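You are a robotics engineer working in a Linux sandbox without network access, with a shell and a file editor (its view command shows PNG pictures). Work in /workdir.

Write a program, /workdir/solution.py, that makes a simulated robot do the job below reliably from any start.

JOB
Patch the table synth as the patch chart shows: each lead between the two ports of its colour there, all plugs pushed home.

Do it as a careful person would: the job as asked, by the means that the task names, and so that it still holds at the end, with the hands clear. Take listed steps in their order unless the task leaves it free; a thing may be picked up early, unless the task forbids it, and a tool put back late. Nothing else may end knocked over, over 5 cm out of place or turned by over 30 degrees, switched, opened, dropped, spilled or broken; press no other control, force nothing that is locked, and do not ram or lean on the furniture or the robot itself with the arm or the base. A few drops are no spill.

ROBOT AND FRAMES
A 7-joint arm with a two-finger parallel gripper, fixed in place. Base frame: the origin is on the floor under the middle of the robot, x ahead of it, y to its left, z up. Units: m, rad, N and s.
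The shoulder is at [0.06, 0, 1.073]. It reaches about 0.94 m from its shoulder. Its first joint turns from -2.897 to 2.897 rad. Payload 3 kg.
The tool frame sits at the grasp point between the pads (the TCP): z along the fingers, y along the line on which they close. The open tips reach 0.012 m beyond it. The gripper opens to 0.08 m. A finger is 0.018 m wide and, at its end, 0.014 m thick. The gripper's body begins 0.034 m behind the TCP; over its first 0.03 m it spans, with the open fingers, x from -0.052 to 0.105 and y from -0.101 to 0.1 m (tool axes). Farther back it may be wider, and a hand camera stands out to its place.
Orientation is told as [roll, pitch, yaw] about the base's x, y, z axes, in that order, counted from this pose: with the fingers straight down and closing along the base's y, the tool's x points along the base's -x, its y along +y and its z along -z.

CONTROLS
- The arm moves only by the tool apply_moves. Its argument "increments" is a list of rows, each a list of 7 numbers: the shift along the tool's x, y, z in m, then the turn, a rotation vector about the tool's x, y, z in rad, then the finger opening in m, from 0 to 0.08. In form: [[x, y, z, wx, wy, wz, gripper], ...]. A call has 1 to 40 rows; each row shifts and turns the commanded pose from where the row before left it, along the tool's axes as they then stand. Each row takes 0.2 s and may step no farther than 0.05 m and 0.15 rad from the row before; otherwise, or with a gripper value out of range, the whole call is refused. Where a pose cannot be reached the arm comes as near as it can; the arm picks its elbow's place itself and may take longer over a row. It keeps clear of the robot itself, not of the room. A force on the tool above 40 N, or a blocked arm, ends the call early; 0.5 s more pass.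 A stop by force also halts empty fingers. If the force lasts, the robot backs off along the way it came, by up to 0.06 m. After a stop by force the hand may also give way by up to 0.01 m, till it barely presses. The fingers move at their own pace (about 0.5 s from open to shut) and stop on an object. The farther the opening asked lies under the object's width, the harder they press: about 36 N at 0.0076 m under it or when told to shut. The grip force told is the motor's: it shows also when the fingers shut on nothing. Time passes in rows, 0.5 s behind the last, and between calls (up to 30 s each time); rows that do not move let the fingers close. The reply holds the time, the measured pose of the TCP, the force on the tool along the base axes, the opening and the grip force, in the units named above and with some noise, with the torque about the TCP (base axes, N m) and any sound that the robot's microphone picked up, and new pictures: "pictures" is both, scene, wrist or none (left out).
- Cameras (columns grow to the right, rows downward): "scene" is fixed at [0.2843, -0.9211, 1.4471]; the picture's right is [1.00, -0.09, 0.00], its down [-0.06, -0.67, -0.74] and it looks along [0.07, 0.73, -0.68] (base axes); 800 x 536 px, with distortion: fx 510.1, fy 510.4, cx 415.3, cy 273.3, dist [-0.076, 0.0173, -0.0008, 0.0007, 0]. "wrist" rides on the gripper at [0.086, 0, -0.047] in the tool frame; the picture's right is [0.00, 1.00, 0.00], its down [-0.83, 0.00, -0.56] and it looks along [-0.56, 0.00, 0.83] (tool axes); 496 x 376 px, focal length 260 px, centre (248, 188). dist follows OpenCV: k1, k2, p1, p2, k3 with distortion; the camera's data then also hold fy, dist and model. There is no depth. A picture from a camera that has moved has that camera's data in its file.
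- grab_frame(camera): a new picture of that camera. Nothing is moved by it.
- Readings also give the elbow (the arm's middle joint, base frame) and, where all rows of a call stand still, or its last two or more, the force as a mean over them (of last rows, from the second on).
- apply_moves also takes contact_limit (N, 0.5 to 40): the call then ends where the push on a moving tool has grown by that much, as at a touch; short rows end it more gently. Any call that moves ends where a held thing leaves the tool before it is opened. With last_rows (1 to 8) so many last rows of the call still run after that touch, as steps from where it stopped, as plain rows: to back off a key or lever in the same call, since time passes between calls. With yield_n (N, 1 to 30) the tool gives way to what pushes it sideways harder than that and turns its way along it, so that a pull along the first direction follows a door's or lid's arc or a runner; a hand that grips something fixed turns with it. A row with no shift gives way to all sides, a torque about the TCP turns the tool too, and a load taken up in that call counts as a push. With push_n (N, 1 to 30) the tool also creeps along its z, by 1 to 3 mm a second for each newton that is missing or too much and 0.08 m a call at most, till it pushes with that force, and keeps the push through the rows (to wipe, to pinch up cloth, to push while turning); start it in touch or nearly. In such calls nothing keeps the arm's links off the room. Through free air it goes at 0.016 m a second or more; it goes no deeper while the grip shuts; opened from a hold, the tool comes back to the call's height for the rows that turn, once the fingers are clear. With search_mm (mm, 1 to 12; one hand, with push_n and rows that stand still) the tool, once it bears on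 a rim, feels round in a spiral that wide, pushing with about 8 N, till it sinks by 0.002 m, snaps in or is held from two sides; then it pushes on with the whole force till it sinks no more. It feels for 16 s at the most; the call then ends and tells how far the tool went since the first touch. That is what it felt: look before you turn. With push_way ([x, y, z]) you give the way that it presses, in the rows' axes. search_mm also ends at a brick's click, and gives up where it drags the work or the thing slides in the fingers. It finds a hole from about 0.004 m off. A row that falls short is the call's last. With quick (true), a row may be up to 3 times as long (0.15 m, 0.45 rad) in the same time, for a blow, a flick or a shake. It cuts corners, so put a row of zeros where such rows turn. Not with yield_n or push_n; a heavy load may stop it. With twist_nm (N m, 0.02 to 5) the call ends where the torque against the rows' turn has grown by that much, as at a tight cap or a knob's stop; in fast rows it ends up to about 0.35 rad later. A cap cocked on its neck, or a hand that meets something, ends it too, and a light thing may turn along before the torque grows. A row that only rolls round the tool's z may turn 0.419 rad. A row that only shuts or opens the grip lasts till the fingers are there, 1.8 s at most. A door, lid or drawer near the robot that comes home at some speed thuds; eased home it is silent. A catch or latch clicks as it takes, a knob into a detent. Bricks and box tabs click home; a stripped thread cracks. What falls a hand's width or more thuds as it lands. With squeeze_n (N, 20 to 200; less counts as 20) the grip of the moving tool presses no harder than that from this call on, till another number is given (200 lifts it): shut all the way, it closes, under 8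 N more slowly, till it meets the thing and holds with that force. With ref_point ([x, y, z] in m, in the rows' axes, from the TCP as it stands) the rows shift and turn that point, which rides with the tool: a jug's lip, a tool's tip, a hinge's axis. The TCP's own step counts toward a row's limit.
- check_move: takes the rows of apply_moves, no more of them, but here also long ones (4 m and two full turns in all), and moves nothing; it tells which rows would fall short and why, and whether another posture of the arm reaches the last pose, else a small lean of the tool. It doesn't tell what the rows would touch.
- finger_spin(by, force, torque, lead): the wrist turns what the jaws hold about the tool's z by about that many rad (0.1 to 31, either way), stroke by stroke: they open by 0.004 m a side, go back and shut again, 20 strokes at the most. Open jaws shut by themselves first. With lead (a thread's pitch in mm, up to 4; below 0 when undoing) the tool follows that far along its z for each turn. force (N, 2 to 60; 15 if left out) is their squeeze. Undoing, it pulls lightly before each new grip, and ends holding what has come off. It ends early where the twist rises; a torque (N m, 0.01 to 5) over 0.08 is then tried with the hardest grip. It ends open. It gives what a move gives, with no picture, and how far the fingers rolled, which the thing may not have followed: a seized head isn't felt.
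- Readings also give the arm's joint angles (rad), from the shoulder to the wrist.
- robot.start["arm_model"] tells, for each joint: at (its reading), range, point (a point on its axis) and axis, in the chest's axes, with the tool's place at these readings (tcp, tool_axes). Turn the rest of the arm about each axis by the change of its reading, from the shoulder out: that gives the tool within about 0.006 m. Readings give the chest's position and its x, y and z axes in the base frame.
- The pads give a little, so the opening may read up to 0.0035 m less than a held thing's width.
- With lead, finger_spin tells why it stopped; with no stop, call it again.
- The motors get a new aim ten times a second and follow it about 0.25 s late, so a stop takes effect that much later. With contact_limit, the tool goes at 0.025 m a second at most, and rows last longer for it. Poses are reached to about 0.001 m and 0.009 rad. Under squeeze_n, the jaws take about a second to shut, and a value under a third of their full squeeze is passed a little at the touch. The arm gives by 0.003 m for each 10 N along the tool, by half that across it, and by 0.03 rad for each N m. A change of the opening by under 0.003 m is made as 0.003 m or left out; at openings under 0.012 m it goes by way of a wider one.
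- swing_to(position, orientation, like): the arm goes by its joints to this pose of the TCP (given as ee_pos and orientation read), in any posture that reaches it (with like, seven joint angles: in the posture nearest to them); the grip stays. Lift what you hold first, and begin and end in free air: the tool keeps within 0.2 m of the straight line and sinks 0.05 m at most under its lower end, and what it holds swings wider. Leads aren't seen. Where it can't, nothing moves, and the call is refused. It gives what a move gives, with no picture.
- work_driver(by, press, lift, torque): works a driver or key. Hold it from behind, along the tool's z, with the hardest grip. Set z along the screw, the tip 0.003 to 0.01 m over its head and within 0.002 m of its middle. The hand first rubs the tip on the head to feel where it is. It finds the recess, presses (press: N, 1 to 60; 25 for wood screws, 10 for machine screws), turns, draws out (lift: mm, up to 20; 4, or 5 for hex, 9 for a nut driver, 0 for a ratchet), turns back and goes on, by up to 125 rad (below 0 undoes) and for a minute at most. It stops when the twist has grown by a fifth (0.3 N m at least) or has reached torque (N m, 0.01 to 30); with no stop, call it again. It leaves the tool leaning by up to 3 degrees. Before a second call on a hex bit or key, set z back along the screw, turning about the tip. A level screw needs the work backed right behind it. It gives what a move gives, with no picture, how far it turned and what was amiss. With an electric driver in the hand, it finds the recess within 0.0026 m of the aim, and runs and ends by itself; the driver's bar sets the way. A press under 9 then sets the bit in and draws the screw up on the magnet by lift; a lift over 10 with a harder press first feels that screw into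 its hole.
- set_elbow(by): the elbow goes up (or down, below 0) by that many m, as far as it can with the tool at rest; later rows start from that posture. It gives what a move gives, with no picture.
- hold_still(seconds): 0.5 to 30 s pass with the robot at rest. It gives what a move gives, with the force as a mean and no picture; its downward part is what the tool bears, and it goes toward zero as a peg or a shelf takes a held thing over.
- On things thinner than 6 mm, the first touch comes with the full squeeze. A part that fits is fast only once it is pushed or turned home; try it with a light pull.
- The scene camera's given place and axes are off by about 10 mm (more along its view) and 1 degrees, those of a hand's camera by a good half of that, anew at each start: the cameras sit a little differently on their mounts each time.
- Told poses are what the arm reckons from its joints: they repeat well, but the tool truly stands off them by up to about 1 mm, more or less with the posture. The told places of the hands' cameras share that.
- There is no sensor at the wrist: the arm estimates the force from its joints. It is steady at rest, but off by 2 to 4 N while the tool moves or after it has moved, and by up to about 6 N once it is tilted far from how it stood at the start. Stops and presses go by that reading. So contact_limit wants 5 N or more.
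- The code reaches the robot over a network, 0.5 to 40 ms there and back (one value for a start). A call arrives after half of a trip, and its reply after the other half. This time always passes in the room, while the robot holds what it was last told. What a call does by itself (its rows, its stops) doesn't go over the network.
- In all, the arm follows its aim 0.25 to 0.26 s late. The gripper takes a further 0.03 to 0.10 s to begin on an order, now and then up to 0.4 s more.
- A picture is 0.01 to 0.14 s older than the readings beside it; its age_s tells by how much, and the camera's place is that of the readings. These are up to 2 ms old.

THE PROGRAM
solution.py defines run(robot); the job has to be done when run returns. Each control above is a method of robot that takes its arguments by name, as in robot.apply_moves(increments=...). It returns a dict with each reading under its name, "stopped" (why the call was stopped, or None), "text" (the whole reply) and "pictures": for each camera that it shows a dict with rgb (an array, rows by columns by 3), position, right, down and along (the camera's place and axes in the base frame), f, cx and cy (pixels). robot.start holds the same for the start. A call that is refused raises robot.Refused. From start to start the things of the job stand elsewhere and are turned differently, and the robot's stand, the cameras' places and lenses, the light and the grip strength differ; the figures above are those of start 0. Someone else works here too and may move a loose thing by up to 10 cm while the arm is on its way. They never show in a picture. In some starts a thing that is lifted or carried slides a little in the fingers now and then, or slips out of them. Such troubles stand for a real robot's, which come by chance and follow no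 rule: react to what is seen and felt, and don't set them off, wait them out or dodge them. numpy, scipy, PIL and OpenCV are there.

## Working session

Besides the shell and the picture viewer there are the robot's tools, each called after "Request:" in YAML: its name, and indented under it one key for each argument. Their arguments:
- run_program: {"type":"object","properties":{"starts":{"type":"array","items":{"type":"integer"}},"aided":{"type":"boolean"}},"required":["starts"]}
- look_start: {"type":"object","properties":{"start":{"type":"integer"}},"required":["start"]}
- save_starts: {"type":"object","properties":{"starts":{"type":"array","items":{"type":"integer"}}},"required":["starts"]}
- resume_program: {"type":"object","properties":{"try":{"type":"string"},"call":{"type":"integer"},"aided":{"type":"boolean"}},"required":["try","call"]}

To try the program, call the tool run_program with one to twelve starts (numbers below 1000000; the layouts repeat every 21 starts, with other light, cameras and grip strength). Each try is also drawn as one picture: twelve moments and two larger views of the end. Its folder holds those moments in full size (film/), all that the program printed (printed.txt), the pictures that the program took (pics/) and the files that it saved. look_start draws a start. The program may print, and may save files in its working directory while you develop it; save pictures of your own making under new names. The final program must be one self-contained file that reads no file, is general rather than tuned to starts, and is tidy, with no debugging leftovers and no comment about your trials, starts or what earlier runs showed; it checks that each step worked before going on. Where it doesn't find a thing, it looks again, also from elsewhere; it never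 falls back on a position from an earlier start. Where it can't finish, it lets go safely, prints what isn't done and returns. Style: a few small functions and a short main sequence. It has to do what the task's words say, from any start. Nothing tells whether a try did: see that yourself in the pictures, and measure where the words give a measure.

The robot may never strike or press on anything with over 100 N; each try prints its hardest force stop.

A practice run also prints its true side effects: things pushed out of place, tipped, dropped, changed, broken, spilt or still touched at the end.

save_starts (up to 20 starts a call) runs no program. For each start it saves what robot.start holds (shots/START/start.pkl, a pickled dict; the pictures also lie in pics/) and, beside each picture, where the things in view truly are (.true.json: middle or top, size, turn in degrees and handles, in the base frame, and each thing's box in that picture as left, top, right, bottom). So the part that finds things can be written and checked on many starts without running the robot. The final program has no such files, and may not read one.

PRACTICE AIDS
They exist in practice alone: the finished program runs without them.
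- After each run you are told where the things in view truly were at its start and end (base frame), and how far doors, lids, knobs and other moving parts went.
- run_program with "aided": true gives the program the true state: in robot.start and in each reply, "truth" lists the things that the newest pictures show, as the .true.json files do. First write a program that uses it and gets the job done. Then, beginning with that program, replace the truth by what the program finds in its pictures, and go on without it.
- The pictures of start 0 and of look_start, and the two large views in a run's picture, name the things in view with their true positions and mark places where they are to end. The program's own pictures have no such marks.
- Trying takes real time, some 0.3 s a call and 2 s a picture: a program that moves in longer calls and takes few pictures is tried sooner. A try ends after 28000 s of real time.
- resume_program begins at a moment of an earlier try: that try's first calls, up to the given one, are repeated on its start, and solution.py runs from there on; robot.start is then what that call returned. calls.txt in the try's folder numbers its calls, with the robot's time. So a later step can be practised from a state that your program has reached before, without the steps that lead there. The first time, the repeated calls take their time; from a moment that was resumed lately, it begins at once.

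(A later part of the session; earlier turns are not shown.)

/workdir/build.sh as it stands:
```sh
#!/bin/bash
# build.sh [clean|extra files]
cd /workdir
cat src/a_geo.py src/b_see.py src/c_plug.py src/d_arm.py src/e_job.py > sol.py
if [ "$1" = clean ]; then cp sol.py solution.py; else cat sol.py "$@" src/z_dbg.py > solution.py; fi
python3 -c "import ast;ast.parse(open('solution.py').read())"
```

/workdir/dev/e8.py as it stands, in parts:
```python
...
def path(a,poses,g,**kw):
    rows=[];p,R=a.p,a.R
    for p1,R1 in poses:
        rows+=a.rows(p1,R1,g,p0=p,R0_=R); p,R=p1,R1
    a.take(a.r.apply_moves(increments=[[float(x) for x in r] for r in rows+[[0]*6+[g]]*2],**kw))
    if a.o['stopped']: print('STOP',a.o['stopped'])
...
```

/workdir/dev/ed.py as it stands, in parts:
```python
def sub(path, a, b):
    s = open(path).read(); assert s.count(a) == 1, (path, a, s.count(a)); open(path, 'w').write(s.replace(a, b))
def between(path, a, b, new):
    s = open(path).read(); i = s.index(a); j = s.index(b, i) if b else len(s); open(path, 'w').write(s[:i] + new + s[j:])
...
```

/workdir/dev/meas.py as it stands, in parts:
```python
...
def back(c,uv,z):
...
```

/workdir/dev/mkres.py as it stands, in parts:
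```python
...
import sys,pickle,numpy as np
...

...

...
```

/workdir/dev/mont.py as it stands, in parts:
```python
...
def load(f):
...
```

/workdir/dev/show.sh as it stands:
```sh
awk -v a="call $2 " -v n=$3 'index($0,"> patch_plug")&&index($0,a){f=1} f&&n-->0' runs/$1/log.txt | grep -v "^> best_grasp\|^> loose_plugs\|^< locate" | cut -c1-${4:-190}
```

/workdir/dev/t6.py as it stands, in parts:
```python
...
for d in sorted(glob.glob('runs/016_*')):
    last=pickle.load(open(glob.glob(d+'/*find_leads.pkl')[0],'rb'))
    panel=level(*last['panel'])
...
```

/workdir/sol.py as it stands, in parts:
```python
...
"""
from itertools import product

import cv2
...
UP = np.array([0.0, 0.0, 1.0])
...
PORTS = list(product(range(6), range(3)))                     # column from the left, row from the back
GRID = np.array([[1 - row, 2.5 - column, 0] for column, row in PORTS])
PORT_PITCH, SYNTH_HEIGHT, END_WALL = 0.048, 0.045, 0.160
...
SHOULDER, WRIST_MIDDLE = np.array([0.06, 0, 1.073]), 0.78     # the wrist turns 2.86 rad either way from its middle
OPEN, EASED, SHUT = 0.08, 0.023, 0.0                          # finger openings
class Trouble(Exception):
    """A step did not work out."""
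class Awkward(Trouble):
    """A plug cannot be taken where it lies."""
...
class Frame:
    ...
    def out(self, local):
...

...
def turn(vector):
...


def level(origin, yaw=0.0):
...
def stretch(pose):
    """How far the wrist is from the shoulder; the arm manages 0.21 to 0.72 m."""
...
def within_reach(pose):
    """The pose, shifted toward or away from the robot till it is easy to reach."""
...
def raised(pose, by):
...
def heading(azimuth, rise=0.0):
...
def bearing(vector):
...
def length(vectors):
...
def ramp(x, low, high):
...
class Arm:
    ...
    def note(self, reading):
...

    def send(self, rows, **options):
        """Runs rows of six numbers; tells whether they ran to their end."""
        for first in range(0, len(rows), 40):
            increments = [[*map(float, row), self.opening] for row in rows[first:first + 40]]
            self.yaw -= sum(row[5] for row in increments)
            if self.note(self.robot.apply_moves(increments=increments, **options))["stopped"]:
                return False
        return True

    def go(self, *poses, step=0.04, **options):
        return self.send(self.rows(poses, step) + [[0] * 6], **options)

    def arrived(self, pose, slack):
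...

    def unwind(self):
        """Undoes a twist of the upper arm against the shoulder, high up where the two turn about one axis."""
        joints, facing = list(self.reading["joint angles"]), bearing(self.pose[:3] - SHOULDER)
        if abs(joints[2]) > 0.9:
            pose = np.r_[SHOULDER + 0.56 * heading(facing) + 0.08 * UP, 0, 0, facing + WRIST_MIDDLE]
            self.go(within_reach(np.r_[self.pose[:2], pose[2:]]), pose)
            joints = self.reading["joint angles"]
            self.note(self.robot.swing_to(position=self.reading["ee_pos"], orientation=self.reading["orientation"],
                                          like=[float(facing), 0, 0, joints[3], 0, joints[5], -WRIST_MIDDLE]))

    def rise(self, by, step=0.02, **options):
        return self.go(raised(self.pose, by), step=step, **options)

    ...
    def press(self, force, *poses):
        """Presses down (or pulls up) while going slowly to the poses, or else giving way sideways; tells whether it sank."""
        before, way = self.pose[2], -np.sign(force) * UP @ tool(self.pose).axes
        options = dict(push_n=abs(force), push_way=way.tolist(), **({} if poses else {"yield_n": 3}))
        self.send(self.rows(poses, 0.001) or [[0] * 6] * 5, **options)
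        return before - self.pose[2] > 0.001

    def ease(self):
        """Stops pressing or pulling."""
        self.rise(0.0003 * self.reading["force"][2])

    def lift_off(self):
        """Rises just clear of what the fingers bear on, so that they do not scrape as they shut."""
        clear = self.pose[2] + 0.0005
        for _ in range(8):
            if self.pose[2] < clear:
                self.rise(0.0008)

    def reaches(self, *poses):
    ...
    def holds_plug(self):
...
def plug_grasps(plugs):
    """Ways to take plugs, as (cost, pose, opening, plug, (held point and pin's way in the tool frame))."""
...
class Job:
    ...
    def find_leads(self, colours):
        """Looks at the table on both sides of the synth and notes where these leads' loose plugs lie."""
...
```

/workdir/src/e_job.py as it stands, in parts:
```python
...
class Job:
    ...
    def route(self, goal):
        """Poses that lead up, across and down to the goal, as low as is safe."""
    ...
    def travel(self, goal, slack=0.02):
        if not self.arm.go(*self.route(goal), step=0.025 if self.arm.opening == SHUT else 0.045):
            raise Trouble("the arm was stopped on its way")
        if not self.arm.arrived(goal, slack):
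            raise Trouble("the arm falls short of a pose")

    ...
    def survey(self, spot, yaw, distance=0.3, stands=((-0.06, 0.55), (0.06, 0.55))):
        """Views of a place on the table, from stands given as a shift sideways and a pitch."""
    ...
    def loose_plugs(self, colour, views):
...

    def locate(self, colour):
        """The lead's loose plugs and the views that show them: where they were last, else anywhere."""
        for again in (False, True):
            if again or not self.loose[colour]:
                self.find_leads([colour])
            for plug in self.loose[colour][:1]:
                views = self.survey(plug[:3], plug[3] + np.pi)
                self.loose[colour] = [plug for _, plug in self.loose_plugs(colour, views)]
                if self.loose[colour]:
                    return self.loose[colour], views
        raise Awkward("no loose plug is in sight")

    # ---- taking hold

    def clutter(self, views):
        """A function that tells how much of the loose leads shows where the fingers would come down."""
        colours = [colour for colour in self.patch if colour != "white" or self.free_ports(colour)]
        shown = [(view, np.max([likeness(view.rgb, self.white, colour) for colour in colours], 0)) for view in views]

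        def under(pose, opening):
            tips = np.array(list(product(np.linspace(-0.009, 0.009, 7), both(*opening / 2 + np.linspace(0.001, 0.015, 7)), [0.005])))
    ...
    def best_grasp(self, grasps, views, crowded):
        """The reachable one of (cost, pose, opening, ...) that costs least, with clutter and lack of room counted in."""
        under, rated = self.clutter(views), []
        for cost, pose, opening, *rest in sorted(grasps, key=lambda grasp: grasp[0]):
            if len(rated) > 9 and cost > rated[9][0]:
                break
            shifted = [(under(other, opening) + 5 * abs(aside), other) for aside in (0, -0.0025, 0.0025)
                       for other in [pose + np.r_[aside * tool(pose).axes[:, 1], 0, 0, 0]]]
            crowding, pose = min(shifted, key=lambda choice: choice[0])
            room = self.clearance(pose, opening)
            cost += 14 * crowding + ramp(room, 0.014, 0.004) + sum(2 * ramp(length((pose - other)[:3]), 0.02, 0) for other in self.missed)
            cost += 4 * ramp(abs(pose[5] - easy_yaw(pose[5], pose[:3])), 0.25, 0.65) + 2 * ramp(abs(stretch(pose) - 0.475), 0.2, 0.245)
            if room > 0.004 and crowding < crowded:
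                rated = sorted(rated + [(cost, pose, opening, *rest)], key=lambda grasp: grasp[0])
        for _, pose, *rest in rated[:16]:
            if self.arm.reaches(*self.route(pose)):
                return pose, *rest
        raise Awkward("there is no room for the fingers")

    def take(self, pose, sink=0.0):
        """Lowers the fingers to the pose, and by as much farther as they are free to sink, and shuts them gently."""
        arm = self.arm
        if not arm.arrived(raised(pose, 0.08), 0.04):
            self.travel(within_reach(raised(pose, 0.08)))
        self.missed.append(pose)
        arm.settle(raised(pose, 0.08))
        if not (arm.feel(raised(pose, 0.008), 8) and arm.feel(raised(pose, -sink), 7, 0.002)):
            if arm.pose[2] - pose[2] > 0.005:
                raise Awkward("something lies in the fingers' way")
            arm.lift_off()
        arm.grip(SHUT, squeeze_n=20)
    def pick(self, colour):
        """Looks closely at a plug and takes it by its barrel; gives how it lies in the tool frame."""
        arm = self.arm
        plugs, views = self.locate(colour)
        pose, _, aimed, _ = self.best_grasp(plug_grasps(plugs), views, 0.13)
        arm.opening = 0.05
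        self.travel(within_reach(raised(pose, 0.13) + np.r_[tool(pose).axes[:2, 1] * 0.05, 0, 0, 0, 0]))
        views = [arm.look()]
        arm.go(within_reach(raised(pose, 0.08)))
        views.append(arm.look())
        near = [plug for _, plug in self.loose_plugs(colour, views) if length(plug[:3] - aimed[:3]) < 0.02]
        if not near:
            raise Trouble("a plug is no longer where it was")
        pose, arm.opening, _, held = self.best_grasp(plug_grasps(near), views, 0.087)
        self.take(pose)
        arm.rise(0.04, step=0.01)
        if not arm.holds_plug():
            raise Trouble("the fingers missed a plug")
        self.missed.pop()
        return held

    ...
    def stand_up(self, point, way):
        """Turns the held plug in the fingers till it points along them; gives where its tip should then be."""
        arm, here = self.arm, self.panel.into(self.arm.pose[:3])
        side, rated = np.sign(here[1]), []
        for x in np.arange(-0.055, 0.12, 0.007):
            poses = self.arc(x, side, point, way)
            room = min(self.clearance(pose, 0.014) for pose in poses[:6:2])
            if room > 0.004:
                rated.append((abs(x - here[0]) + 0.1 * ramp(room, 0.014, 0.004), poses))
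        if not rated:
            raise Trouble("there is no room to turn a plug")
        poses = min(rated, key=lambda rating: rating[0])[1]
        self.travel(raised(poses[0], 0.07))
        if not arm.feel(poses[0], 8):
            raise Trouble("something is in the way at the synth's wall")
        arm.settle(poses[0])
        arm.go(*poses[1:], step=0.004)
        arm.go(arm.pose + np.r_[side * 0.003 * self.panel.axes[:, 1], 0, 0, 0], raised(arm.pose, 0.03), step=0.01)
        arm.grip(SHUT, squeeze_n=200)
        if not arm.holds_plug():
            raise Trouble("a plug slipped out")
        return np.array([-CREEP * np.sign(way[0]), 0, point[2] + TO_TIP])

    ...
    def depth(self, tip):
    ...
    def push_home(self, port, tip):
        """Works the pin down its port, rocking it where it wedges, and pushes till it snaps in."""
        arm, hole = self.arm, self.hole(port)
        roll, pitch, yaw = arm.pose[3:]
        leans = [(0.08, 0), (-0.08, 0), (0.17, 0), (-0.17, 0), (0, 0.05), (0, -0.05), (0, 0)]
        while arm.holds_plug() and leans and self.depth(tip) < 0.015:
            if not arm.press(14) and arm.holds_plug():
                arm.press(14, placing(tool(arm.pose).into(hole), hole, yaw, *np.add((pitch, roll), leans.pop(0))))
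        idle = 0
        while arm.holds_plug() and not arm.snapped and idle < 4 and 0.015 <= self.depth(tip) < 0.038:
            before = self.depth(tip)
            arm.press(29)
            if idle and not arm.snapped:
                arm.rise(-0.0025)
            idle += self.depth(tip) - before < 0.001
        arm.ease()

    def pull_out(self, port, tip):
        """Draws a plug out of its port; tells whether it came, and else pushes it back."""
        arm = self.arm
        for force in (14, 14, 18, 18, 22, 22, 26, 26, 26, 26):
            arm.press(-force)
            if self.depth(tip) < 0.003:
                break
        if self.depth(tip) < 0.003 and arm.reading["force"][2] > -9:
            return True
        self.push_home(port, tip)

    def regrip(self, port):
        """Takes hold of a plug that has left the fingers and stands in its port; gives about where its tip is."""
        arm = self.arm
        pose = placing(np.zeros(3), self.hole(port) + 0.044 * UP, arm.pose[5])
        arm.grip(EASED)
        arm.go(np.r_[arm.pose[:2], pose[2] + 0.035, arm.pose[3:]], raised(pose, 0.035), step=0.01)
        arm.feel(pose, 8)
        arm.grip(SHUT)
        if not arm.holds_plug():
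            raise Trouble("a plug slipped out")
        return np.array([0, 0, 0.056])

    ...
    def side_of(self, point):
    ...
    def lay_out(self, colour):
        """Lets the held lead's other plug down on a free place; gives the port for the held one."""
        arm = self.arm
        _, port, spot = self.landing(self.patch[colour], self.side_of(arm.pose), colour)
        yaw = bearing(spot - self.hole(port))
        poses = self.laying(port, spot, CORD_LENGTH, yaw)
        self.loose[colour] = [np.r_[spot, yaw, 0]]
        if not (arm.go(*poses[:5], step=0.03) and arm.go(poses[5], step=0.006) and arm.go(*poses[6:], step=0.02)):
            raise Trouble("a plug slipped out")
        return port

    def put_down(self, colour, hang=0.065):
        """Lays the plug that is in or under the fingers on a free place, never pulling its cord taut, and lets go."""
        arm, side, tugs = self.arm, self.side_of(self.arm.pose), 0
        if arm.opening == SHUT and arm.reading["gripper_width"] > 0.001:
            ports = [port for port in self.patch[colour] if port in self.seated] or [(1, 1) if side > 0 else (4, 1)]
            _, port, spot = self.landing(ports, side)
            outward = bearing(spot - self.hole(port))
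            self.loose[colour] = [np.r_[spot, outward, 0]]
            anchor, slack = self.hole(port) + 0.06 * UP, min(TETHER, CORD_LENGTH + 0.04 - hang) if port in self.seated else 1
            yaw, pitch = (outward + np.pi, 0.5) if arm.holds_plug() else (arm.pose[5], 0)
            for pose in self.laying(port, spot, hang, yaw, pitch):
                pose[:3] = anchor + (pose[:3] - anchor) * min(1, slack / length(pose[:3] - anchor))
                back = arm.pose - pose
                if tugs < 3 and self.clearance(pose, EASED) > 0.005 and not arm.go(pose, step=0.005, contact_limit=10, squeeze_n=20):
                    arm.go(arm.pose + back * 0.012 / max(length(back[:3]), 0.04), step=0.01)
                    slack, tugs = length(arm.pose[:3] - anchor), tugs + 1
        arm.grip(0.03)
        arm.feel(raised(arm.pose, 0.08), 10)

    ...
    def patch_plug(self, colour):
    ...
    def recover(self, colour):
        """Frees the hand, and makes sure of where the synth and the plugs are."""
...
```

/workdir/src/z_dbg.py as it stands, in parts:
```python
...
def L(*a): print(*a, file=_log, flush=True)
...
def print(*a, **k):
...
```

```bash
cd /workdir && cat > dev/t22.py <<'EOF'
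import sys,glob,pickle,json; sys.path.insert(0,'/workdir')
from sol import *
used=[(0,0),(1,0),(1,1),(2,0),(1,2),(3,0),(0,1),(4,1),(2,1),(4,0),(3,1),(5,1),(4,2),(5,0)]
for s in range(21):
    fs=glob.glob(f'shots/{s}/pics/*scene*.true.json')+glob.glob(f'shots/{s}/*scene*.true.json')
    if not fs: print(s,'none'); continue
    T=json.load(open(fs[0])); T=T if isinstance(T,list) else T.get('things',T)
    sy=[t for t in T if 'synth' in t['name']]
    if s==0: print(sy[0])
    t=sy[0]; c=np.array(t['centre']); st=pickle.load(open(f'shots/{s}/start.pkl','rb'))
    print(s,c,t.get('yaw'),'r',round(length(c[:2]-SHOULDER[:2]),3),'bearing',round(np.degrees(bearing(c-SHOULDER))),st['chest position'])
EOF
python3 dev/t22.py; python3 - <<'EOF'
import pickle
s=pickle.load(open('/workdir/shots/0/start.pkl','rb')); print(s['arm_model'])
EOF
```

```text
{'at': [-1.09013, -0.45588, -0.01204, 2.67035, -0.00733, 0.92694, -1.09572], 'range': [[-2.86234, 2.86234], [-1.72788, 1.72788], [-2.86234, 2.86234], [0.10472, 3.03687], [-2.86234, 2.86234], [-0.57596, 3.12414], [-3.64774, 2.07694]], 'point': [[0.06, 0.0, 0.0], [0.06, 0.0, 0.0], [-0.0043, 0.1233, 0.2837], [0.029, 0.0572, 0.32], [0.1913, -0.2604, 0.1556], [0.1913, -0.2604, 0.1556], [0.2315, -0.3387, 0.0486]], 'axis': [[0.0, 0.0, 1.0], [0.8867, 0.4624, 0.0], [-0.2036, 0.3903, 0.8979], [0.8916, 0.4528, 0.0053], [0.365, -0.7117, -0.6001], [0.8896, 0.4567, -0.0006], [-0.0004, -0.0004, -1.0]], 'slides': [False, False, False, False, False, False, False], 'tcp': [0.2314, -0.3388, -0.0514], 'tool_axes': [[-1.0, 0.0007, 0.0004], [0.0008, 1.0, -0.0004], [-0.0004, -0.0004, -1.0]]}Traceback (most recent call last):
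  File "/workdir/dev/t22.py", line 9, in <module>
    if s==0: print(sy[0])
                   ~~^^^
IndexError: list index out of range
```

```bash
cd /workdir && cat > dev/t22.py <<'EOF'
import sys,glob,pickle,json,re; sys.path.insert(0,'/workdir')
from sol import *
used=[(0,0),(1,0),(1,1),(2,0),(1,2),(3,0),(0,1),(4,1),(2,1),(4,0),(3,1),(5,1),(4,2),(5,0)]
seen={}
for d in sorted(glob.glob('runs/*_start*')):
    fs=sorted(glob.glob(d+'/*find_leads.pkl'))
    if not fs: continue
    p=pickle.load(open(fs[0],'rb')); n=int(d.split('start')[1])
    if not p.get('panel'): continue
    P=level(*p['panel']); H=P.out(GRID*PORT_PITCH); r={q:length(H[PORTS.index(q)][:2]-SHOULDER[:2]) for q in used}
    seen.setdefault(n%21,[]).append(f"{n}: {P.origin[:2].round(3)} yaw {np.degrees(P.yaw):.0f} rmin {min(r.values()):.3f} rmax {max(r.values()):.3f}")
for k in sorted(seen): print(k,sorted(set(seen[k]))[-2:])
EOF
python3 dev/t22.py
```

```text
0 ['0: [ 0.426 -0.202] yaw 4 rmin 0.341 rmax 0.529']
1 ['1: [0.478 0.082] yaw -10 rmin 0.359 rmax 0.522', '22: [0.479 0.081] yaw -10 rmin 0.359 rmax 0.523']
2 ['2: [0.463 0.074] yaw -6 rmin 0.348 rmax 0.500', '44: [0.462 0.074] yaw -6 rmin 0.347 rmax 0.499']
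3 ['3: [ 0.376 -0.207] yaw 0 rmin 0.300 rmax 0.490', '66: [ 0.377 -0.207] yaw 1 rmin 0.300 rmax 0.490']
4 ['88: [0.469 0.231] yaw 34 rmin 0.421 rmax 0.540']
5 ['5: [0.313 0.383] yaw 52 rmin 0.411 rmax 0.530', '5: [0.313 0.384] yaw 52 rmin 0.411 rmax 0.530']
6 ['48: [ 0.431 -0.238] yaw -3 rmin 0.366 rmax 0.548']
7 ['133: [0.499 0.177] yaw 35 rmin 0.414 rmax 0.557']
8 ['50: [0.468 0.048] yaw -0 rmin 0.361 rmax 0.486']
9 ['9: [0.54  0.126] yaw -4 rmin 0.430 rmax 0.589']
10 ['10: [0.511 0.181] yaw 53 rmin 0.409 rmax 0.595']
11 ['53: [0.41  0.183] yaw 41 rmin 0.337 rmax 0.480']
12 ['54: [0.525 0.116] yaw -9 rmin 0.410 rmax 0.579']
13 ['55: [ 0.388 -0.121] yaw 9 rmin 0.276 rmax 0.457']
14 ['14: [ 0.431 -0.209] yaw 2 rmin 0.349 rmax 0.535']
15 ['57: [ 0.38  -0.116] yaw -11 rmin 0.289 rmax 0.421']
16 ['58: [0.418 0.154] yaw 43 rmin 0.324 rmax 0.485']
17 ['59: [ 0.443 -0.15 ] yaw -4 rmin 0.348 rmax 0.503']
18 ['60: [ 0.418 -0.195] yaw 14 rmin 0.324 rmax 0.527']
19 ['61: [ 0.432 -0.178] yaw -16 rmin 0.358 rmax 0.492']
20 ['62: [0.328 0.303] yaw 28 rmin 0.338 rmax 0.502']
```

```bash
cd /workdir && sed -n '523,528p;982,986p' runs/027_start58/calls.txt | cut -c1-200; cat > dev/xr.py <<'EOF'

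def run(robot):
    job = Job(robot); arm = job.arm; arm.opening = SHUT
    def show(tag): r = arm.reading; L(tag, r['clock'], r['ee_pos'], r['orientation'], r['force'], r['joint angles'], r['elbow'], [k for k in r if 'reach' in k], r['stopped'])
    show('start'); L(list(arm.reading))
    arm.note(robot.set_elbow(by=0.3)); show('elbow'); L(arm.reading['text'][:900])
    if arm.pose[2] < 1.0:
        arm.rise(0.03); show('rise')
        arm.go(np.r_[0.3464, 0.1711, 0.93, 0, 0, 1.78]); show('over')
        arm.note(robot.set_elbow(by=0.3)); show('elbow')
        arm.go(np.r_[0.3464, 0.1711, 0.86, 0, 0, 1.78]); show('down')
    else:
        arm.go(np.r_[0.25, 0.47, 1.12, 0, 0, 1.98]); show('over')
    facing = bearing(arm.pose[:3] - SHOULDER)
    pose = np.r_[SHOULDER + 0.56 * heading(facing) + 0.08 * UP, 0, 0, facing + WRIST_MIDDLE]
    arm.go(within_reach(np.r_[arm.pose[:2], pose[2:]]), pose); show('singular')
    goal = SHOULDER + 0.42 * heading(facing) + 0.13 * UP
    arm.note(robot.swing_to(position=goal.tolist(), orientation=arm.reading["orientation"], like=[float(facing), -0.4, 0, 2.15, 0, 1.4, -WRIST_MIDDLE])); show('swung')
EOF
./build.sh dev/xr.py
```

```text
523 987.8 s apply_moves
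524 988.7 s apply_moves
525 993.0 s apply_moves
526 994.0 s apply_moves
527 995.5 s apply_moves
528 996.2 s apply_moves
982 1883.9 s apply_moves
983 1892.5 s apply_moves
984 1893.4 s apply_moves
985 1894.1 s apply_moves
986 1894.8 s apply_moves
```

Request:
resume_program:
  try: "027_start58"
  call: 525
  aided: true

```text
start 58: the program ran to its end; ended at 1000 s after 8 calls; force stops 1, the hardest at 40 N; side effects: synth orange lead b is still touched; picture: runs/028_start58/film.png
truly, at the start (base frame, m): red lead middle [0.248, 0.501, 0.733]; red plug middle [0.319, 0.402, 0.737], turned 60.0 degrees; red plug middle [0.345, 0.426, 0.737], turned 58.0 degrees; yellow lead middle [0.695, -0.065, 0.734]; yellow plug middle [0.579, -0.036, 0.737], turned -113.0 degrees; yellow plug middle [0.586, -0.002, 0.737], turned -116.0 degrees; orange lead middle [0.118, 0.438, 0.733]; orange plug middle [0.179, 0.332, 0.737], turned -152.0 degrees; orange plug middle [0.207, 0.354, 0.737], turned -177.0 degrees; purple lead middle [0.816, -0.011, 0.733]; purple plug middle [0.718, 0.064, 0.737], turned -144.0 degrees; purple plug middle [0.744, 0.089, 0.737], turned 93.0 degrees; blue lead middle [0.33, 0.566, 0.733]; blue plug middle [0.41, 0.473, 0.737], turned 66.0 degrees; blue plug middle [0.434, 0.5, 0.737], turned -144.0 degrees; green lead middle [0.199, 0.453, 0.733]
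truly, at the end (base frame, m): red lead middle [0.327, 0.265, 0.801]; red plug middle [0.404, 0.239, 0.781], turned -52.0 degrees; red plug middle [0.371, 0.274, 0.781], turned 3.0 degrees; yellow lead middle [0.646, 0.112, 0.737]; yellow plug middle [0.584, 0.014, 0.737], turned -78.0 degrees; orange lead middle [0.286, 0.338, 1.094]; orange plug middle [0.283, 0.309, 0.893], turned -168.0 degrees; orange plug middle [0.321, 0.331, 1.18], turned -56.0 degrees; purple lead middle [0.395, 0.13, 0.839]; purple plug middle [0.336, 0.242, 0.781], turned 2.0 degrees; purple plug middle [0.467, 0.101, 0.781], turned -35.0 degrees; blue lead middle [0.476, 0.108, 0.834]; blue plug middle [0.402, 0.171, 0.781], turned 91.0 degrees; blue plug middle [0.502, 0.134, 0.781], turned 133.0 degrees; green lead middle [0.522, 0.09, 0.834]; green plug middle [0.434, 0.136, 0.781], turned 18.0 degrees
```

```bash
cd /workdir; ls runs | tail -3; cat runs/028_start58/log.txt | cut -c1-330
```

```text
027_start61
027_start62
028_start58
start 993.0 [0.2625, 0.2503, 0.8181] [-0.002, -0.014, 2.325] [-2.2, 3.2, -0.3] [2.238, -0.866, -1.731, 2.822, -1.449, 0.845, -0.513] [0.2779, -0.145, 1.2681] ['out of reach, approached as far as the arm can'] None
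['stopped', 'text', 'clock', 'ee_pos', 'orientation', 'force', 'moment', 'gripper_width', 'grasp_force', 'joint angles', 'elbow', 'out of reach, approached as far as the arm can', "joints allow a turn about the tool's z of", 'chest position', 'chest axes', 'stops so far', 'truth', 'pictures', 'arm_model']
  reach 1 set_elbow [2.238, -0.866, -1.731, 2.822, -1.449, 0.845, -0.513] out of reach, approached as far as the arm can: row 1
elbow 993.9 [0.2625, 0.2503, 0.8181] [-0.002, -0.014, 2.325] [-2.1, 3.1, -0.3] [2.238, -0.866, -1.731, 2.822, -1.449, 0.845, -0.513] [0.2779, -0.145, 1.2681] ['out of reach, approached as far as the arm can'] None
clock: 993.9
ee_pos: [0.2625, 0.2503, 0.8181]
orientation: [-0.002, -0.014, 2.325]
force: [-2.1, 3.1, -0.3]
moment: [-0.08, -0.07, 0.17]
gripper_width: 0.0132
grasp_force: 20.0
joint angles: [2.238, -0.866, -1.731, 2.822, -1.449, 0.845, -0.513]
elbow: [0.2779, -0.145, 1.2681]
out of reach, approached as far as the arm can: row 1
chest position: [-0.0002, 0.0001, 1.073]
chest axes: [[1.0, 0.0, 0.0001], [0.0, 1.0, 0.0], [-0.0001, 0.0, 1.0]]
stops so far: 1, the hardest at 40 N
  reach 2 apply_moves [2.238, -0.866, -1.731, 2.822, -1.449, 0.845, -0.513] out of reach, approached as far as the arm can: row 1 (row 1: the arm would meet the robot's body; short by 0.015 m and 0.0 rad)
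rise 994.6 [0.2625, 0.2503, 0.8181] [-0.002, -0.014, 2.325] [-2.1, 3.2, -0.2] [2.238, -0.866, -1.731, 2.822, -1.449, 0.845, -0.513] [0.2779, -0.145, 1.2681] ['out of reach, approached as far as the arm can'] None
  reach 3 apply_moves [2.238, -0.866, -1.731, 2.822, -1.449, 0.845, -0.513] out of reach, approached as far as the arm can: row 1 (row 1: the arm would meet the robot's body; short by 0.032 m and 0.105 rad)
over 995.3 [0.2625, 0.2502, 0.8181] [-0.002, -0.014, 2.325] [-2.2, 3.2, -0.3] [2.238, -0.866, -1.731, 2.822, -1.449, 0.845, -0.513] [0.2779, -0.145, 1.2681] ['out of reach, approached as far as the arm can'] None
  reach 4 set_elbow [2.238, -0.866, -1.731, 2.822, -1.449, 0.845, -0.513] out of reach, approached as far as the arm can: row 1
elbow 996.1 [0.2626, 0.2502, 0.8181] [-0.002, -0.014, 2.325] [-2.1, 3.0, -0.4] [2.238, -0.866, -1.731, 2.822, -1.449, 0.845, -0.513] [0.2779, -0.145, 1.2681] ['out of reach, approached as far as the arm can'] None
  reach 5 apply_moves [2.238, -0.866, -1.731, 2.822, -1.449, 0.845, -0.513] out of reach, approached as far as the arm can: row 1 (row 1: the arm would meet the robot's body; short by 0.025 m and 0.105 rad)
down 996.8 [0.2626, 0.2502, 0.8181] [-0.002, -0.014, 2.325] [-2.2, 3.1, -0.3] [2.238, -0.866, -1.731, 2.822, -1.449, 0.845, -0.513] [0.2779, -0.145, 1.2681] ['out of reach, approached as far as the arm can'] None
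  reach 6 apply_moves [2.238, -0.866, -1.731, 2.822, -1.449, 0.845, -0.513] out of reach, approached as far as the arm can: row 1 (row 1: the arm would meet the robot's body; short by 0.037 m and 0.07 rad)
singular 997.5 [0.2626, 0.2502, 0.8181] [-0.002, -0.014, 2.325] [-2.1, 3.1, -0.3] [2.238, -0.866, -1.731, 2.822, -1.449, 0.845, -0.513] [0.2779, -0.145, 1.2681] ['out of reach, approached as far as the arm can'] None
  reach 7 swing_to [1.415, -0.497, -0.424, 2.183, -0.183, 1.412, -1.258] N
swung 1000.3 [0.324, 0.3267, 1.203] [-0.003, -0.017, 2.325] [0.5, -0.5, -2.0] [1.415, -0.497, -0.424, 2.183, -0.183, 1.412, -1.258] [0.0811, -0.089, 1.3868] [] None
  pic 001_end
   truth in hand orange plug [-0.0048 -0.0007  0.0231] 1
```

```bash
cd /workdir && cat > dev/fk.py <<'EOF'
import sys,pickle; sys.path.insert(0,'/workdir')
from sol import *
M=pickle.load(open('/workdir/shots/0/start.pkl','rb'))['arm_model']; CH=np.array([0,0,1.0728])
def fk(q):
    R,t=np.eye(3),np.zeros(3); pts=[]
    for at,p,a,v in zip(M['at'],M['point'],M['axis'],q):
        p=np.array(p); pts.append(R@p+t); r=turn(np.array(a)/length(np.array(a))*(v-at)); t=t+R@(p-r@p); R=R@r
    return np.array(pts)+CH, R@np.array(M['tcp'])+t+CH, R@np.array(M['tool_axes']).T
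def swivel(q):
    P,_,_=fk(q); s,e,w=P[1],P[3],P[4]; u=(w-s)/length(w-s); up=UP-u*u[2]; up/=length(up); side=np.cross(up,u)
    return np.arctan2((e-s)@side,(e-s)@up)
EOF
cat > dev/t23.py <<'EOF'
import sys,glob,re; sys.path.insert(0,'/workdir/dev')
from fk import *
np.set_printoptions(precision=2,suppress=True,linewidth=200)
rows=[]
for d in sorted(glob.glob('runs/02[357]_*')):
    last=None
    for l in open(d+'/log.txt'):
        m=re.match(r'> (\w+).* call (\d+) t .* q \[(.*)\]',l)
        if m and m[1] in 'patch_plug take stand_up lay_out measure_tip enter'.split():
            q=np.array(eval(m[3])); sw=swivel(q); P,tcp,_=fk(q)
            rows.append((d[5:],m[1],int(m[2]),sw,last,q,length(tcp[:2]-SHOULDER[:2]),tcp[2])); last=sw
import collections
for k in 'patch_plug take stand_up lay_out measure_tip enter'.split():
    a=np.array([r[3] for r in rows if r[1]==k]); q3=np.array([r[5][2] for r in rows if r[1]==k]); print(k,len(a),np.percentile(a,[0,2,10,50,90,98,100]),'q3',np.percentile(q3,[0,2,10,50,90,98,100]))
for r in rows:
    if abs(r[3])>0.72: print(r[0],r[1],r[2],'sw %.2f from %.2f'%(r[3],r[4]),r[5],'r %.2f z %.2f'%r[6:])
EOF
python3 dev/t23.py | head -60; grep -h "out of reach" runs/02[357]_*/log.txt | sed 's/.*(row [0-9]*: //; s/;.*//' | sort | uniq -c
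```

```text
patch_plug 198 [-0.68 -0.33 -0.19 -0.    0.28  0.65  1.16] q3 [-2.21 -2.04 -1.25 -0.5   0.12  0.41  1.44]
take 209 [-0.73 -0.53 -0.25  0.06  0.27  0.53  0.73] q3 [-2.49 -2.41 -0.9  -0.3   0.26  0.51  0.87]
stand_up 182 [-0.75 -0.59 -0.25  0.07  0.31  0.56  0.73] q3 [-2.48 -2.45 -0.79 -0.21  0.26  0.44  0.8 ]
lay_out 88 [-0.86 -0.62 -0.12  0.04  0.27  0.62  1.03] q3 [-2.27 -1.92 -1.01 -0.38  0.2   0.43  1.52]
measure_tip 188 [-1.06 -0.37 -0.25  0.    0.24  0.53  1.23] q3 [-2.39 -2.18 -1.57 -0.49  0.09  0.36  1.37]
enter 183 [-0.67 -0.36 -0.1   0.03  0.24  0.42  1.24] q3 [-2.4  -2.18 -1.28 -0.47  0.11  0.32  1.66]
025_start48 take 628 sw 0.73 from 0.15 [-0.27  1.05 -0.88  1.45  1.11  1.33  0.64] r 0.68 z 0.82
025_start48 stand_up 633 sw 0.73 from 0.73 [-0.31  1.11 -0.83  1.42  1.14  1.29  0.63] r 0.68 z 0.78
027_start55 enter 337 sw 1.24 from 0.62 [ 1.84  1.22 -1.47  2.96  1.61  1.2   0.31] r 0.28 z 0.83
027_start55 patch_plug 351 sw 1.16 from 1.24 [ 1.76  1.19 -1.73  2.95  1.38  1.36  0.23] r 0.28 z 0.87
027_start58 lay_out 527 sw -0.86 from 0.20 [ 2.24 -0.86 -1.73  2.82 -1.44  0.85 -0.5 ] r 0.32 z 0.82
027_start58 measure_tip 531 sw -1.06 from -0.86 [ 1.77 -1.09 -1.33  2.82 -1.19  1.19 -0.34] r 0.33 z 0.92
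027_start58 measure_tip 986 sw 1.14 from 0.50 [ 2.54  0.85 -2.    1.62  0.79  1.86 -1.35] r 0.53 z 1.26
027_start59 take 202 sw -0.73 from 0.38 [ 2.53 -0.85 -2.06  2.08 -1.27  1.18 -0.58] r 0.55 z 0.82
027_start59 stand_up 207 sw -0.75 from -0.73 [ 2.59 -0.92 -2.13  2.05 -1.34  1.15 -0.54] r 0.55 z 0.79
027_start59 lay_out 212 sw -0.77 from -0.75 [ 1.79 -0.81 -1.85  2.38 -1.12  0.87 -0.76] r 0.48 z 0.85
027_start60 lay_out 505 sw 1.03 from 0.06 [-1.25 -1.03  1.52  2.98  1.43  1.04 -2.88] r 0.28 z 0.85
027_start60 measure_tip 508 sw 1.23 from 1.03 [-1.58 -1.25  1.37  2.81  1.27  1.34 -2.46] r 0.33 z 0.91
027_start60 enter 517 sw 1.17 from 1.23 [-1.73 -1.16  1.66  2.82  1.51  1.16 -2.58] r 0.33 z 0.84
027_start60 patch_plug 527 sw 1.10 from 1.17 [-1.75 -1.11  1.44  2.82  1.35  1.29 -2.64] r 0.33 z 0.88
      1 the arm is stretched
     50 the arm would meet the robot's body
```

```bash
cd /workdir && python3 dev/mont.py v/a.png 3 1 runs/027_start59/081_locate.pkl runs/027_start59/084_pick.pkl runs/027_start59/119_pick.pkl runs/027_start61/098_pick.pkl runs/027_start58/042_pick.pkl runs/027_start57/087_pick.pkl; bash dev/show.sh 027_start59 458 12 200 | tail -8;  bash dev/show.sh 027_start59 619 12 200 | tail -8; bash dev/show.sh 027_start61 541 12 200 | tail -8
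```

```text
  reach 460 swing_to [-0.183, -0.002, -0.202, 1.855, -0.009, 1.295, -0.775] ]
> pick [green] call 460 t 866.3 q [-0.183, -0.002, -0.202, 1.855, -0.009, 1.295, -0.775]
> locate [green] call 460 t 866.3 q [-0.183, -0.002, -0.202, 1.855, -0.009, 1.295, -0.775]
  pic 081_locate
  pic 082_locate
< loose_plugs [[0.9874, [0.4301 0.0587 0.7353 4.7705 0.    ]], [0.9786, [0.4018 0.0583 0.7353 4.2299 0.    ]]] cpu 1.0
< best_grasp [[ 0.4014  0.0629  0.7462 -0.1     0.35    1.0883], 0.0230, [0.4018 0.0583 0.7353 4.2299 0.    ], [[-0.0038  0.      0.0105], [0.9399 0.     0.3414]]] cpu 0.4
  pic 083_pick
> pick [green] call 619 t 1166.7 q [0.108, 0.087, -0.391, 2.574, -0.017, 0.482, 1.374]
> locate [green] call 619 t 1166.7 q [0.108, 0.087, -0.391, 2.574, -0.017, 0.482, 1.374]
  pic 116_locate
  pic 117_locate
< loose_plugs [[0.8887, [0.5032 0.0821 0.7353 4.0374 0.    ]], [0.8486, [0.5267 0.0778 0.7353 4.7107 0.    ]]] cpu 1.2
< best_grasp [[ 0.5057  0.0852  0.746  -0.1     0.17    0.3958], 0.0320, [0.5032 0.0821 0.7353 4.0374 0.    ], [[-0.0018  0.      0.0105], [ 0.9754 -0.      0.2206]]] cpu 0.5
  pic 118_pick
  pic 119_pick
> pick [green] call 541 t 1035.6 q [0.258, -0.038, -0.407, 2.702, -0.047, 0.478, 1.466]
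> locate [green] call 541 t 1035.6 q [0.258, -0.038, -0.407, 2.702, -0.047, 0.478, 1.466]
  pic 095_locate
  pic 096_locate
< loose_plugs [[0.9902, [0.3941 0.0719 0.7353 4.7956 0.    ]], [0.9873, [0.4224 0.0718 0.7353 4.7205 0.    ]]] cpu 0.9
< best_grasp [[0.3913 0.0757 0.7442 0.     0.35   1.654 ], 0.0230, [0.3941 0.0719 0.7353 4.7956 0.    ], [[-0.003   0.      0.0083], [0.9394 0.     0.3429]]] cpu 0.4
  pic 097_pick
  pic 098_pick
```

View /workdir/v/a.png

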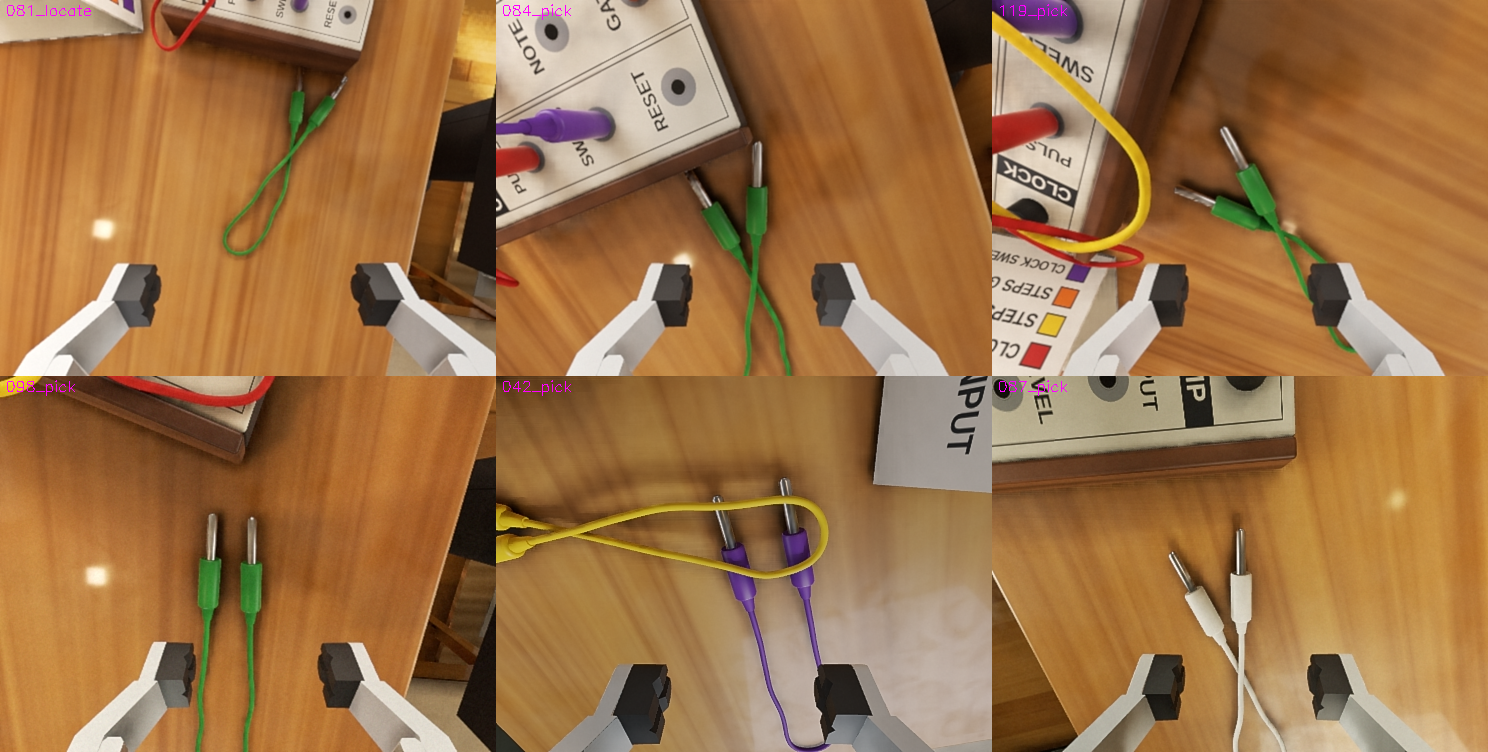

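```bash
cd /workdir && cp -r src src_v5 && cat dev/ed.py && python3 - <<'EOF'
import sys; sys.path.insert(0,'dev')
from ed import *
sub(g,"from itertools import product\n","from contextlib import suppress\nfrom itertools import product\n")
between(d,"    def send(self","    def go(self",'''    def send(self, rows, **options):
        """Runs rows of six numbers; tells whether nothing stopped them."""
        for first in range(0, len(rows), 40):
            increments = [[*map(float, row), self.opening] for row in rows[first:first + 40]]
            self.yaw -= sum(row[5] for row in increments)
            if self.note(self.robot.apply_moves(increments=increments, **options))["stopped"] or self.cramped():
                break
        return not self.reading["stopped"]

''')
between(d,"    def unwind(self","    def rise(self",'''    def cramped(self):
        return "robot's body" in self.reading["text"]

    def swing(self, point):
        """Brings the tool to this point by the joints, with the elbow on top."""
        joints, facing = self.reading["joint angles"], bearing(point - SHOULDER)
        plain = [facing, 0, 0, joints[3], 0, joints[5], facing - self.pose[5]]
        with suppress(self.robot.Refused):
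            self.note(self.robot.swing_to(position=point.tolist(), orientation=self.reading["orientation"], like=[*map(float, plain)]))

    def carry(self, *poses, **options):
        """Goes through poses in free air, swinging out of a posture in which it cannot go on."""
        done = self.go(*poses, **options)
        if self.cramped():
            self.swing(within_reach(raised(self.pose, max(0.95 - self.pose[2], 0.02)))[:3])
            nearest = length(np.array(poses)[:, :3] - self.pose[:3]).argmin()
            done = self.go(*poses[nearest:], **options)
        return done

    def unwind(self):
        """Undoes a twist of the upper arm against the shoulder, high up where the two turn about one axis."""
        if abs(self.reading["joint angles"][2]) > 0.9:
            facing = bearing(self.pose[:3] - SHOULDER)
            pose = np.r_[SHOULDER + 0.56 * heading(facing) + 0.08 * UP, 0, 0, facing + WRIST_MIDDLE]
            self.carry(within_reach(np.r_[self.pose[:2], pose[2:]]), pose)
            self.swing(SHOULDER + 0.42 * heading(facing) + 0.13 * UP)

''')
between(d,"    def ease(self","    def lift_off(self",'''    def ease(self):
        """Takes back half of a push; taking back all of it could end in a pull."""
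        self.rise(0.00015 * self.reading["force"][2])

''')
sub(e,"if not self.arm.go(*self.route(goal), step=","if not self.arm.carry(*self.route(goal), step=")
between(e,"    def locate(self","    # ---- taking hold",'')
sub(e,'''        for _, pose, *rest in rated[:16]:
            if self.arm.reaches(*self.route(pose)):
                return pose, *rest
        raise Awkward("there is no room for the fingers")
''','''        for _, pose, *rest in rated[:16]:
            if self.arm.reaches(*self.route(pose)):
                return pose, *rest
        raise Awkward("there is no room for the fingers")

    def locate(self, colour):
        """Looks at the lead's loose plugs, where they were last and else anywhere, till it finds a way to take one."""
        for again in (False, True):
            if again or not self.loose[colour]:
                self.find_leads([colour])
            for last in self.loose[colour]:
                views = self.survey(last[:3], last[3] + np.pi)
                with suppress(Awkward):
                    return self.best_grasp(plug_grasps([plug for _, plug in self.loose_plugs(colour, views)]), views, 0.13)
        raise Awkward("no plug lies free")
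''')
sub(e,'''        plugs, views = self.locate(colour)
        pose, _, aimed, _ = self.best_grasp(plug_grasps(plugs), views, 0.13)
''','''        pose, _, aimed, _ = self.locate(colour)
''')
sub(e,'''                rated.append((abs(x - here[0]) + 0.1 * ramp(room, 0.014, 0.004), poses))''','''                rated.append((abs(x - here[0]) + 0.1 * ramp(room, 0.014, 0.004) + 0.2 * ramp(stretch(poses[-1]), 0.28, 0.21), poses))''')
sub(e,'''        arm.go(*poses[1:], step=0.004)
        arm.go(arm.pose''','''        arm.go(*poses[1:], step=0.004)
        if not arm.arrived(poses[-1], 0.006):
            raise Trouble("a plug was not turned upright")
        arm.go(arm.pose''')
between(e,"        idle = 0\n","    def regrip(self",'''        idle = 0
        while arm.holds_plug() and not arm.snapped and idle < 4 and 0.015 <= self.depth(tip) < 0.0335:
            before = self.depth(tip)
            arm.press(np.clip(arm.reading["force"][2] + 17, 17, 29))
            if idle and not arm.snapped:
                arm.rise(-0.0025)
            idle += self.depth(tip) - before < 0.001
        if arm.snapped and arm.holds_plug():
            arm.press(26)
        arm.ease()

    def pull_out(self, port, tip):
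        """Draws a plug out of its port; tells whether it came, and else pushes it back."""
        for force in (14, 14, 18, 18, 22, 22, 26, 26, 26, 26):
            self.arm.press(-force)
            if self.depth(tip) < 0.003:
                break
        if self.depth(tip) < 0.003 and self.arm.holds_plug():
            return True
        self.push_home(port, tip)

''')
sub(d,"options = dict(push_n=abs(force),","options = dict(push_n=float(abs(force)),")
sub(e,"if not (arm.go(*poses[:5], step=0.03) and","if not (arm.carry(*poses[:5], step=0.03) and")
sub(e,'''        arm, side, tugs = self.arm, self.side_of(self.arm.pose), 0
''','''        arm, side, tugs = self.arm, self.side_of(self.arm.pose), 0
''')
sub(e,"and not arm.go(pose, step=0.005, contact_limit=10, squeeze_n=20):","and not arm.carry(pose, step=0.005, contact_limit=10, squeeze_n=20):")
EOF
./build.sh; git diff --no-index --stat src_v5 src | tail -5; sed -n '/def between/,$p' dev/ed.py
```

```text
def sub(path, a, b):
    s = open(path).read(); assert s.count(a) == 1, (path, a, s.count(a)); open(path, 'w').write(s.replace(a, b))
def between(path, a, b, new):
    s = open(path).read(); i = s.index(a); j = s.index(b, i) if b else len(s); open(path, 'w').write(s[:i] + new + s[j:])
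g, b, c, d, e = ('src/%s.py' % n for n in ('a_geo', 'b_see', 'c_plug', 'd_arm', 'e_job'))
def between(path, a, b, new):
    s = open(path).read(); i = s.index(a); j = s.index(b, i) if b else len(s); open(path, 'w').write(s[:i] + new + s[j:])
g, b, c, d, e = ('src/%s.py' % n for n in ('a_geo', 'b_see', 'c_plug', 'd_arm', 'e_job'))bash: git: command not found
```

```bash
cd /workdir && sed -i 's/0.015 <= self.depth(tip) < 0.0335/0.015 <= self.depth(tip) < 0.035/' src/e_job.py && cat > dev/b2.py <<'EOF'
def body(job):
    arm = job.arm; arm.opening = SHUT; _S['colour'] = 'orange'
    job.lanes = np.array([[-0.1, 0.25, 0], [0.2, 0.25, 0], [-0.1, -0.25, 0], [0.2, -0.25, 0]])
    job.recover('orange')
    job.patch_plug('orange')
    job.patch_plug('orange')
EOF
python3 dev/mkres.py runs/027_start58/105_pick.pkl dev/b2.py && ./build.sh dev/xr.py
```

```text
(no output)
```

Request:
resume_program:
  try: "027_start58"
  call: 525
  aided: true

```text
start 58: the program ran to its end; ended at 1241 s after 127 calls; force stops 0; side effects: none; picture: runs/029_start58/film.png
truly, at the start (base frame, m): red lead middle [0.248, 0.501, 0.733]; red plug middle [0.319, 0.402, 0.737], turned 60.0 degrees; red plug middle [0.345, 0.426, 0.737], turned 58.0 degrees; yellow lead middle [0.695, -0.065, 0.734]; yellow plug middle [0.579, -0.036, 0.737], turned -113.0 degrees; yellow plug middle [0.586, -0.002, 0.737], turned -116.0 degrees; orange lead middle [0.118, 0.438, 0.733]; orange plug middle [0.179, 0.332, 0.737], turned -152.0 degrees; orange plug middle [0.207, 0.354, 0.737], turned -177.0 degrees; purple lead middle [0.816, -0.011, 0.733]; purple plug middle [0.718, 0.064, 0.737], turned -144.0 degrees; purple plug middle [0.744, 0.089, 0.737], turned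 93.0 degrees; blue lead middle [0.33, 0.566, 0.733]; blue plug middle [0.41, 0.473, 0.737], turned 66.0 degrees; blue plug middle [0.434, 0.5, 0.737], turned -144.0 degrees; green lead middle [0.199, 0.453, 0.733]
truly, at the end (base frame, m): red lead middle [0.334, 0.272, 0.796]; red plug middle [0.404, 0.239, 0.781], turned -51.0 degrees; red plug middle [0.371, 0.275, 0.781], turned 3.0 degrees; yellow lead middle [0.646, 0.112, 0.737]; yellow plug middle [0.584, 0.014, 0.737], turned -78.0 degrees; orange lead middle [0.378, 0.216, 0.819]; orange plug middle [0.469, 0.169, 0.783], turned -164.0 degrees; orange plug middle [0.334, 0.174, 0.781], turned -26.0 degrees; purple lead middle [0.395, 0.129, 0.835]; purple plug middle [0.336, 0.242, 0.781], turned 1.0 degrees; purple plug middle [0.467, 0.101, 0.781], turned -35.0 degrees; blue lead middle [0.473, 0.104, 0.829]; blue plug middle [0.402, 0.171, 0.781], turned 91.0 degrees; blue plug middle [0.502, 0.134, 0.781], turned 132.0 degrees; green lead middle [0.52, 0.085, 0.814]; green plug middle [0.434, 0.136, 0.781], turned 17.0 degrees
```

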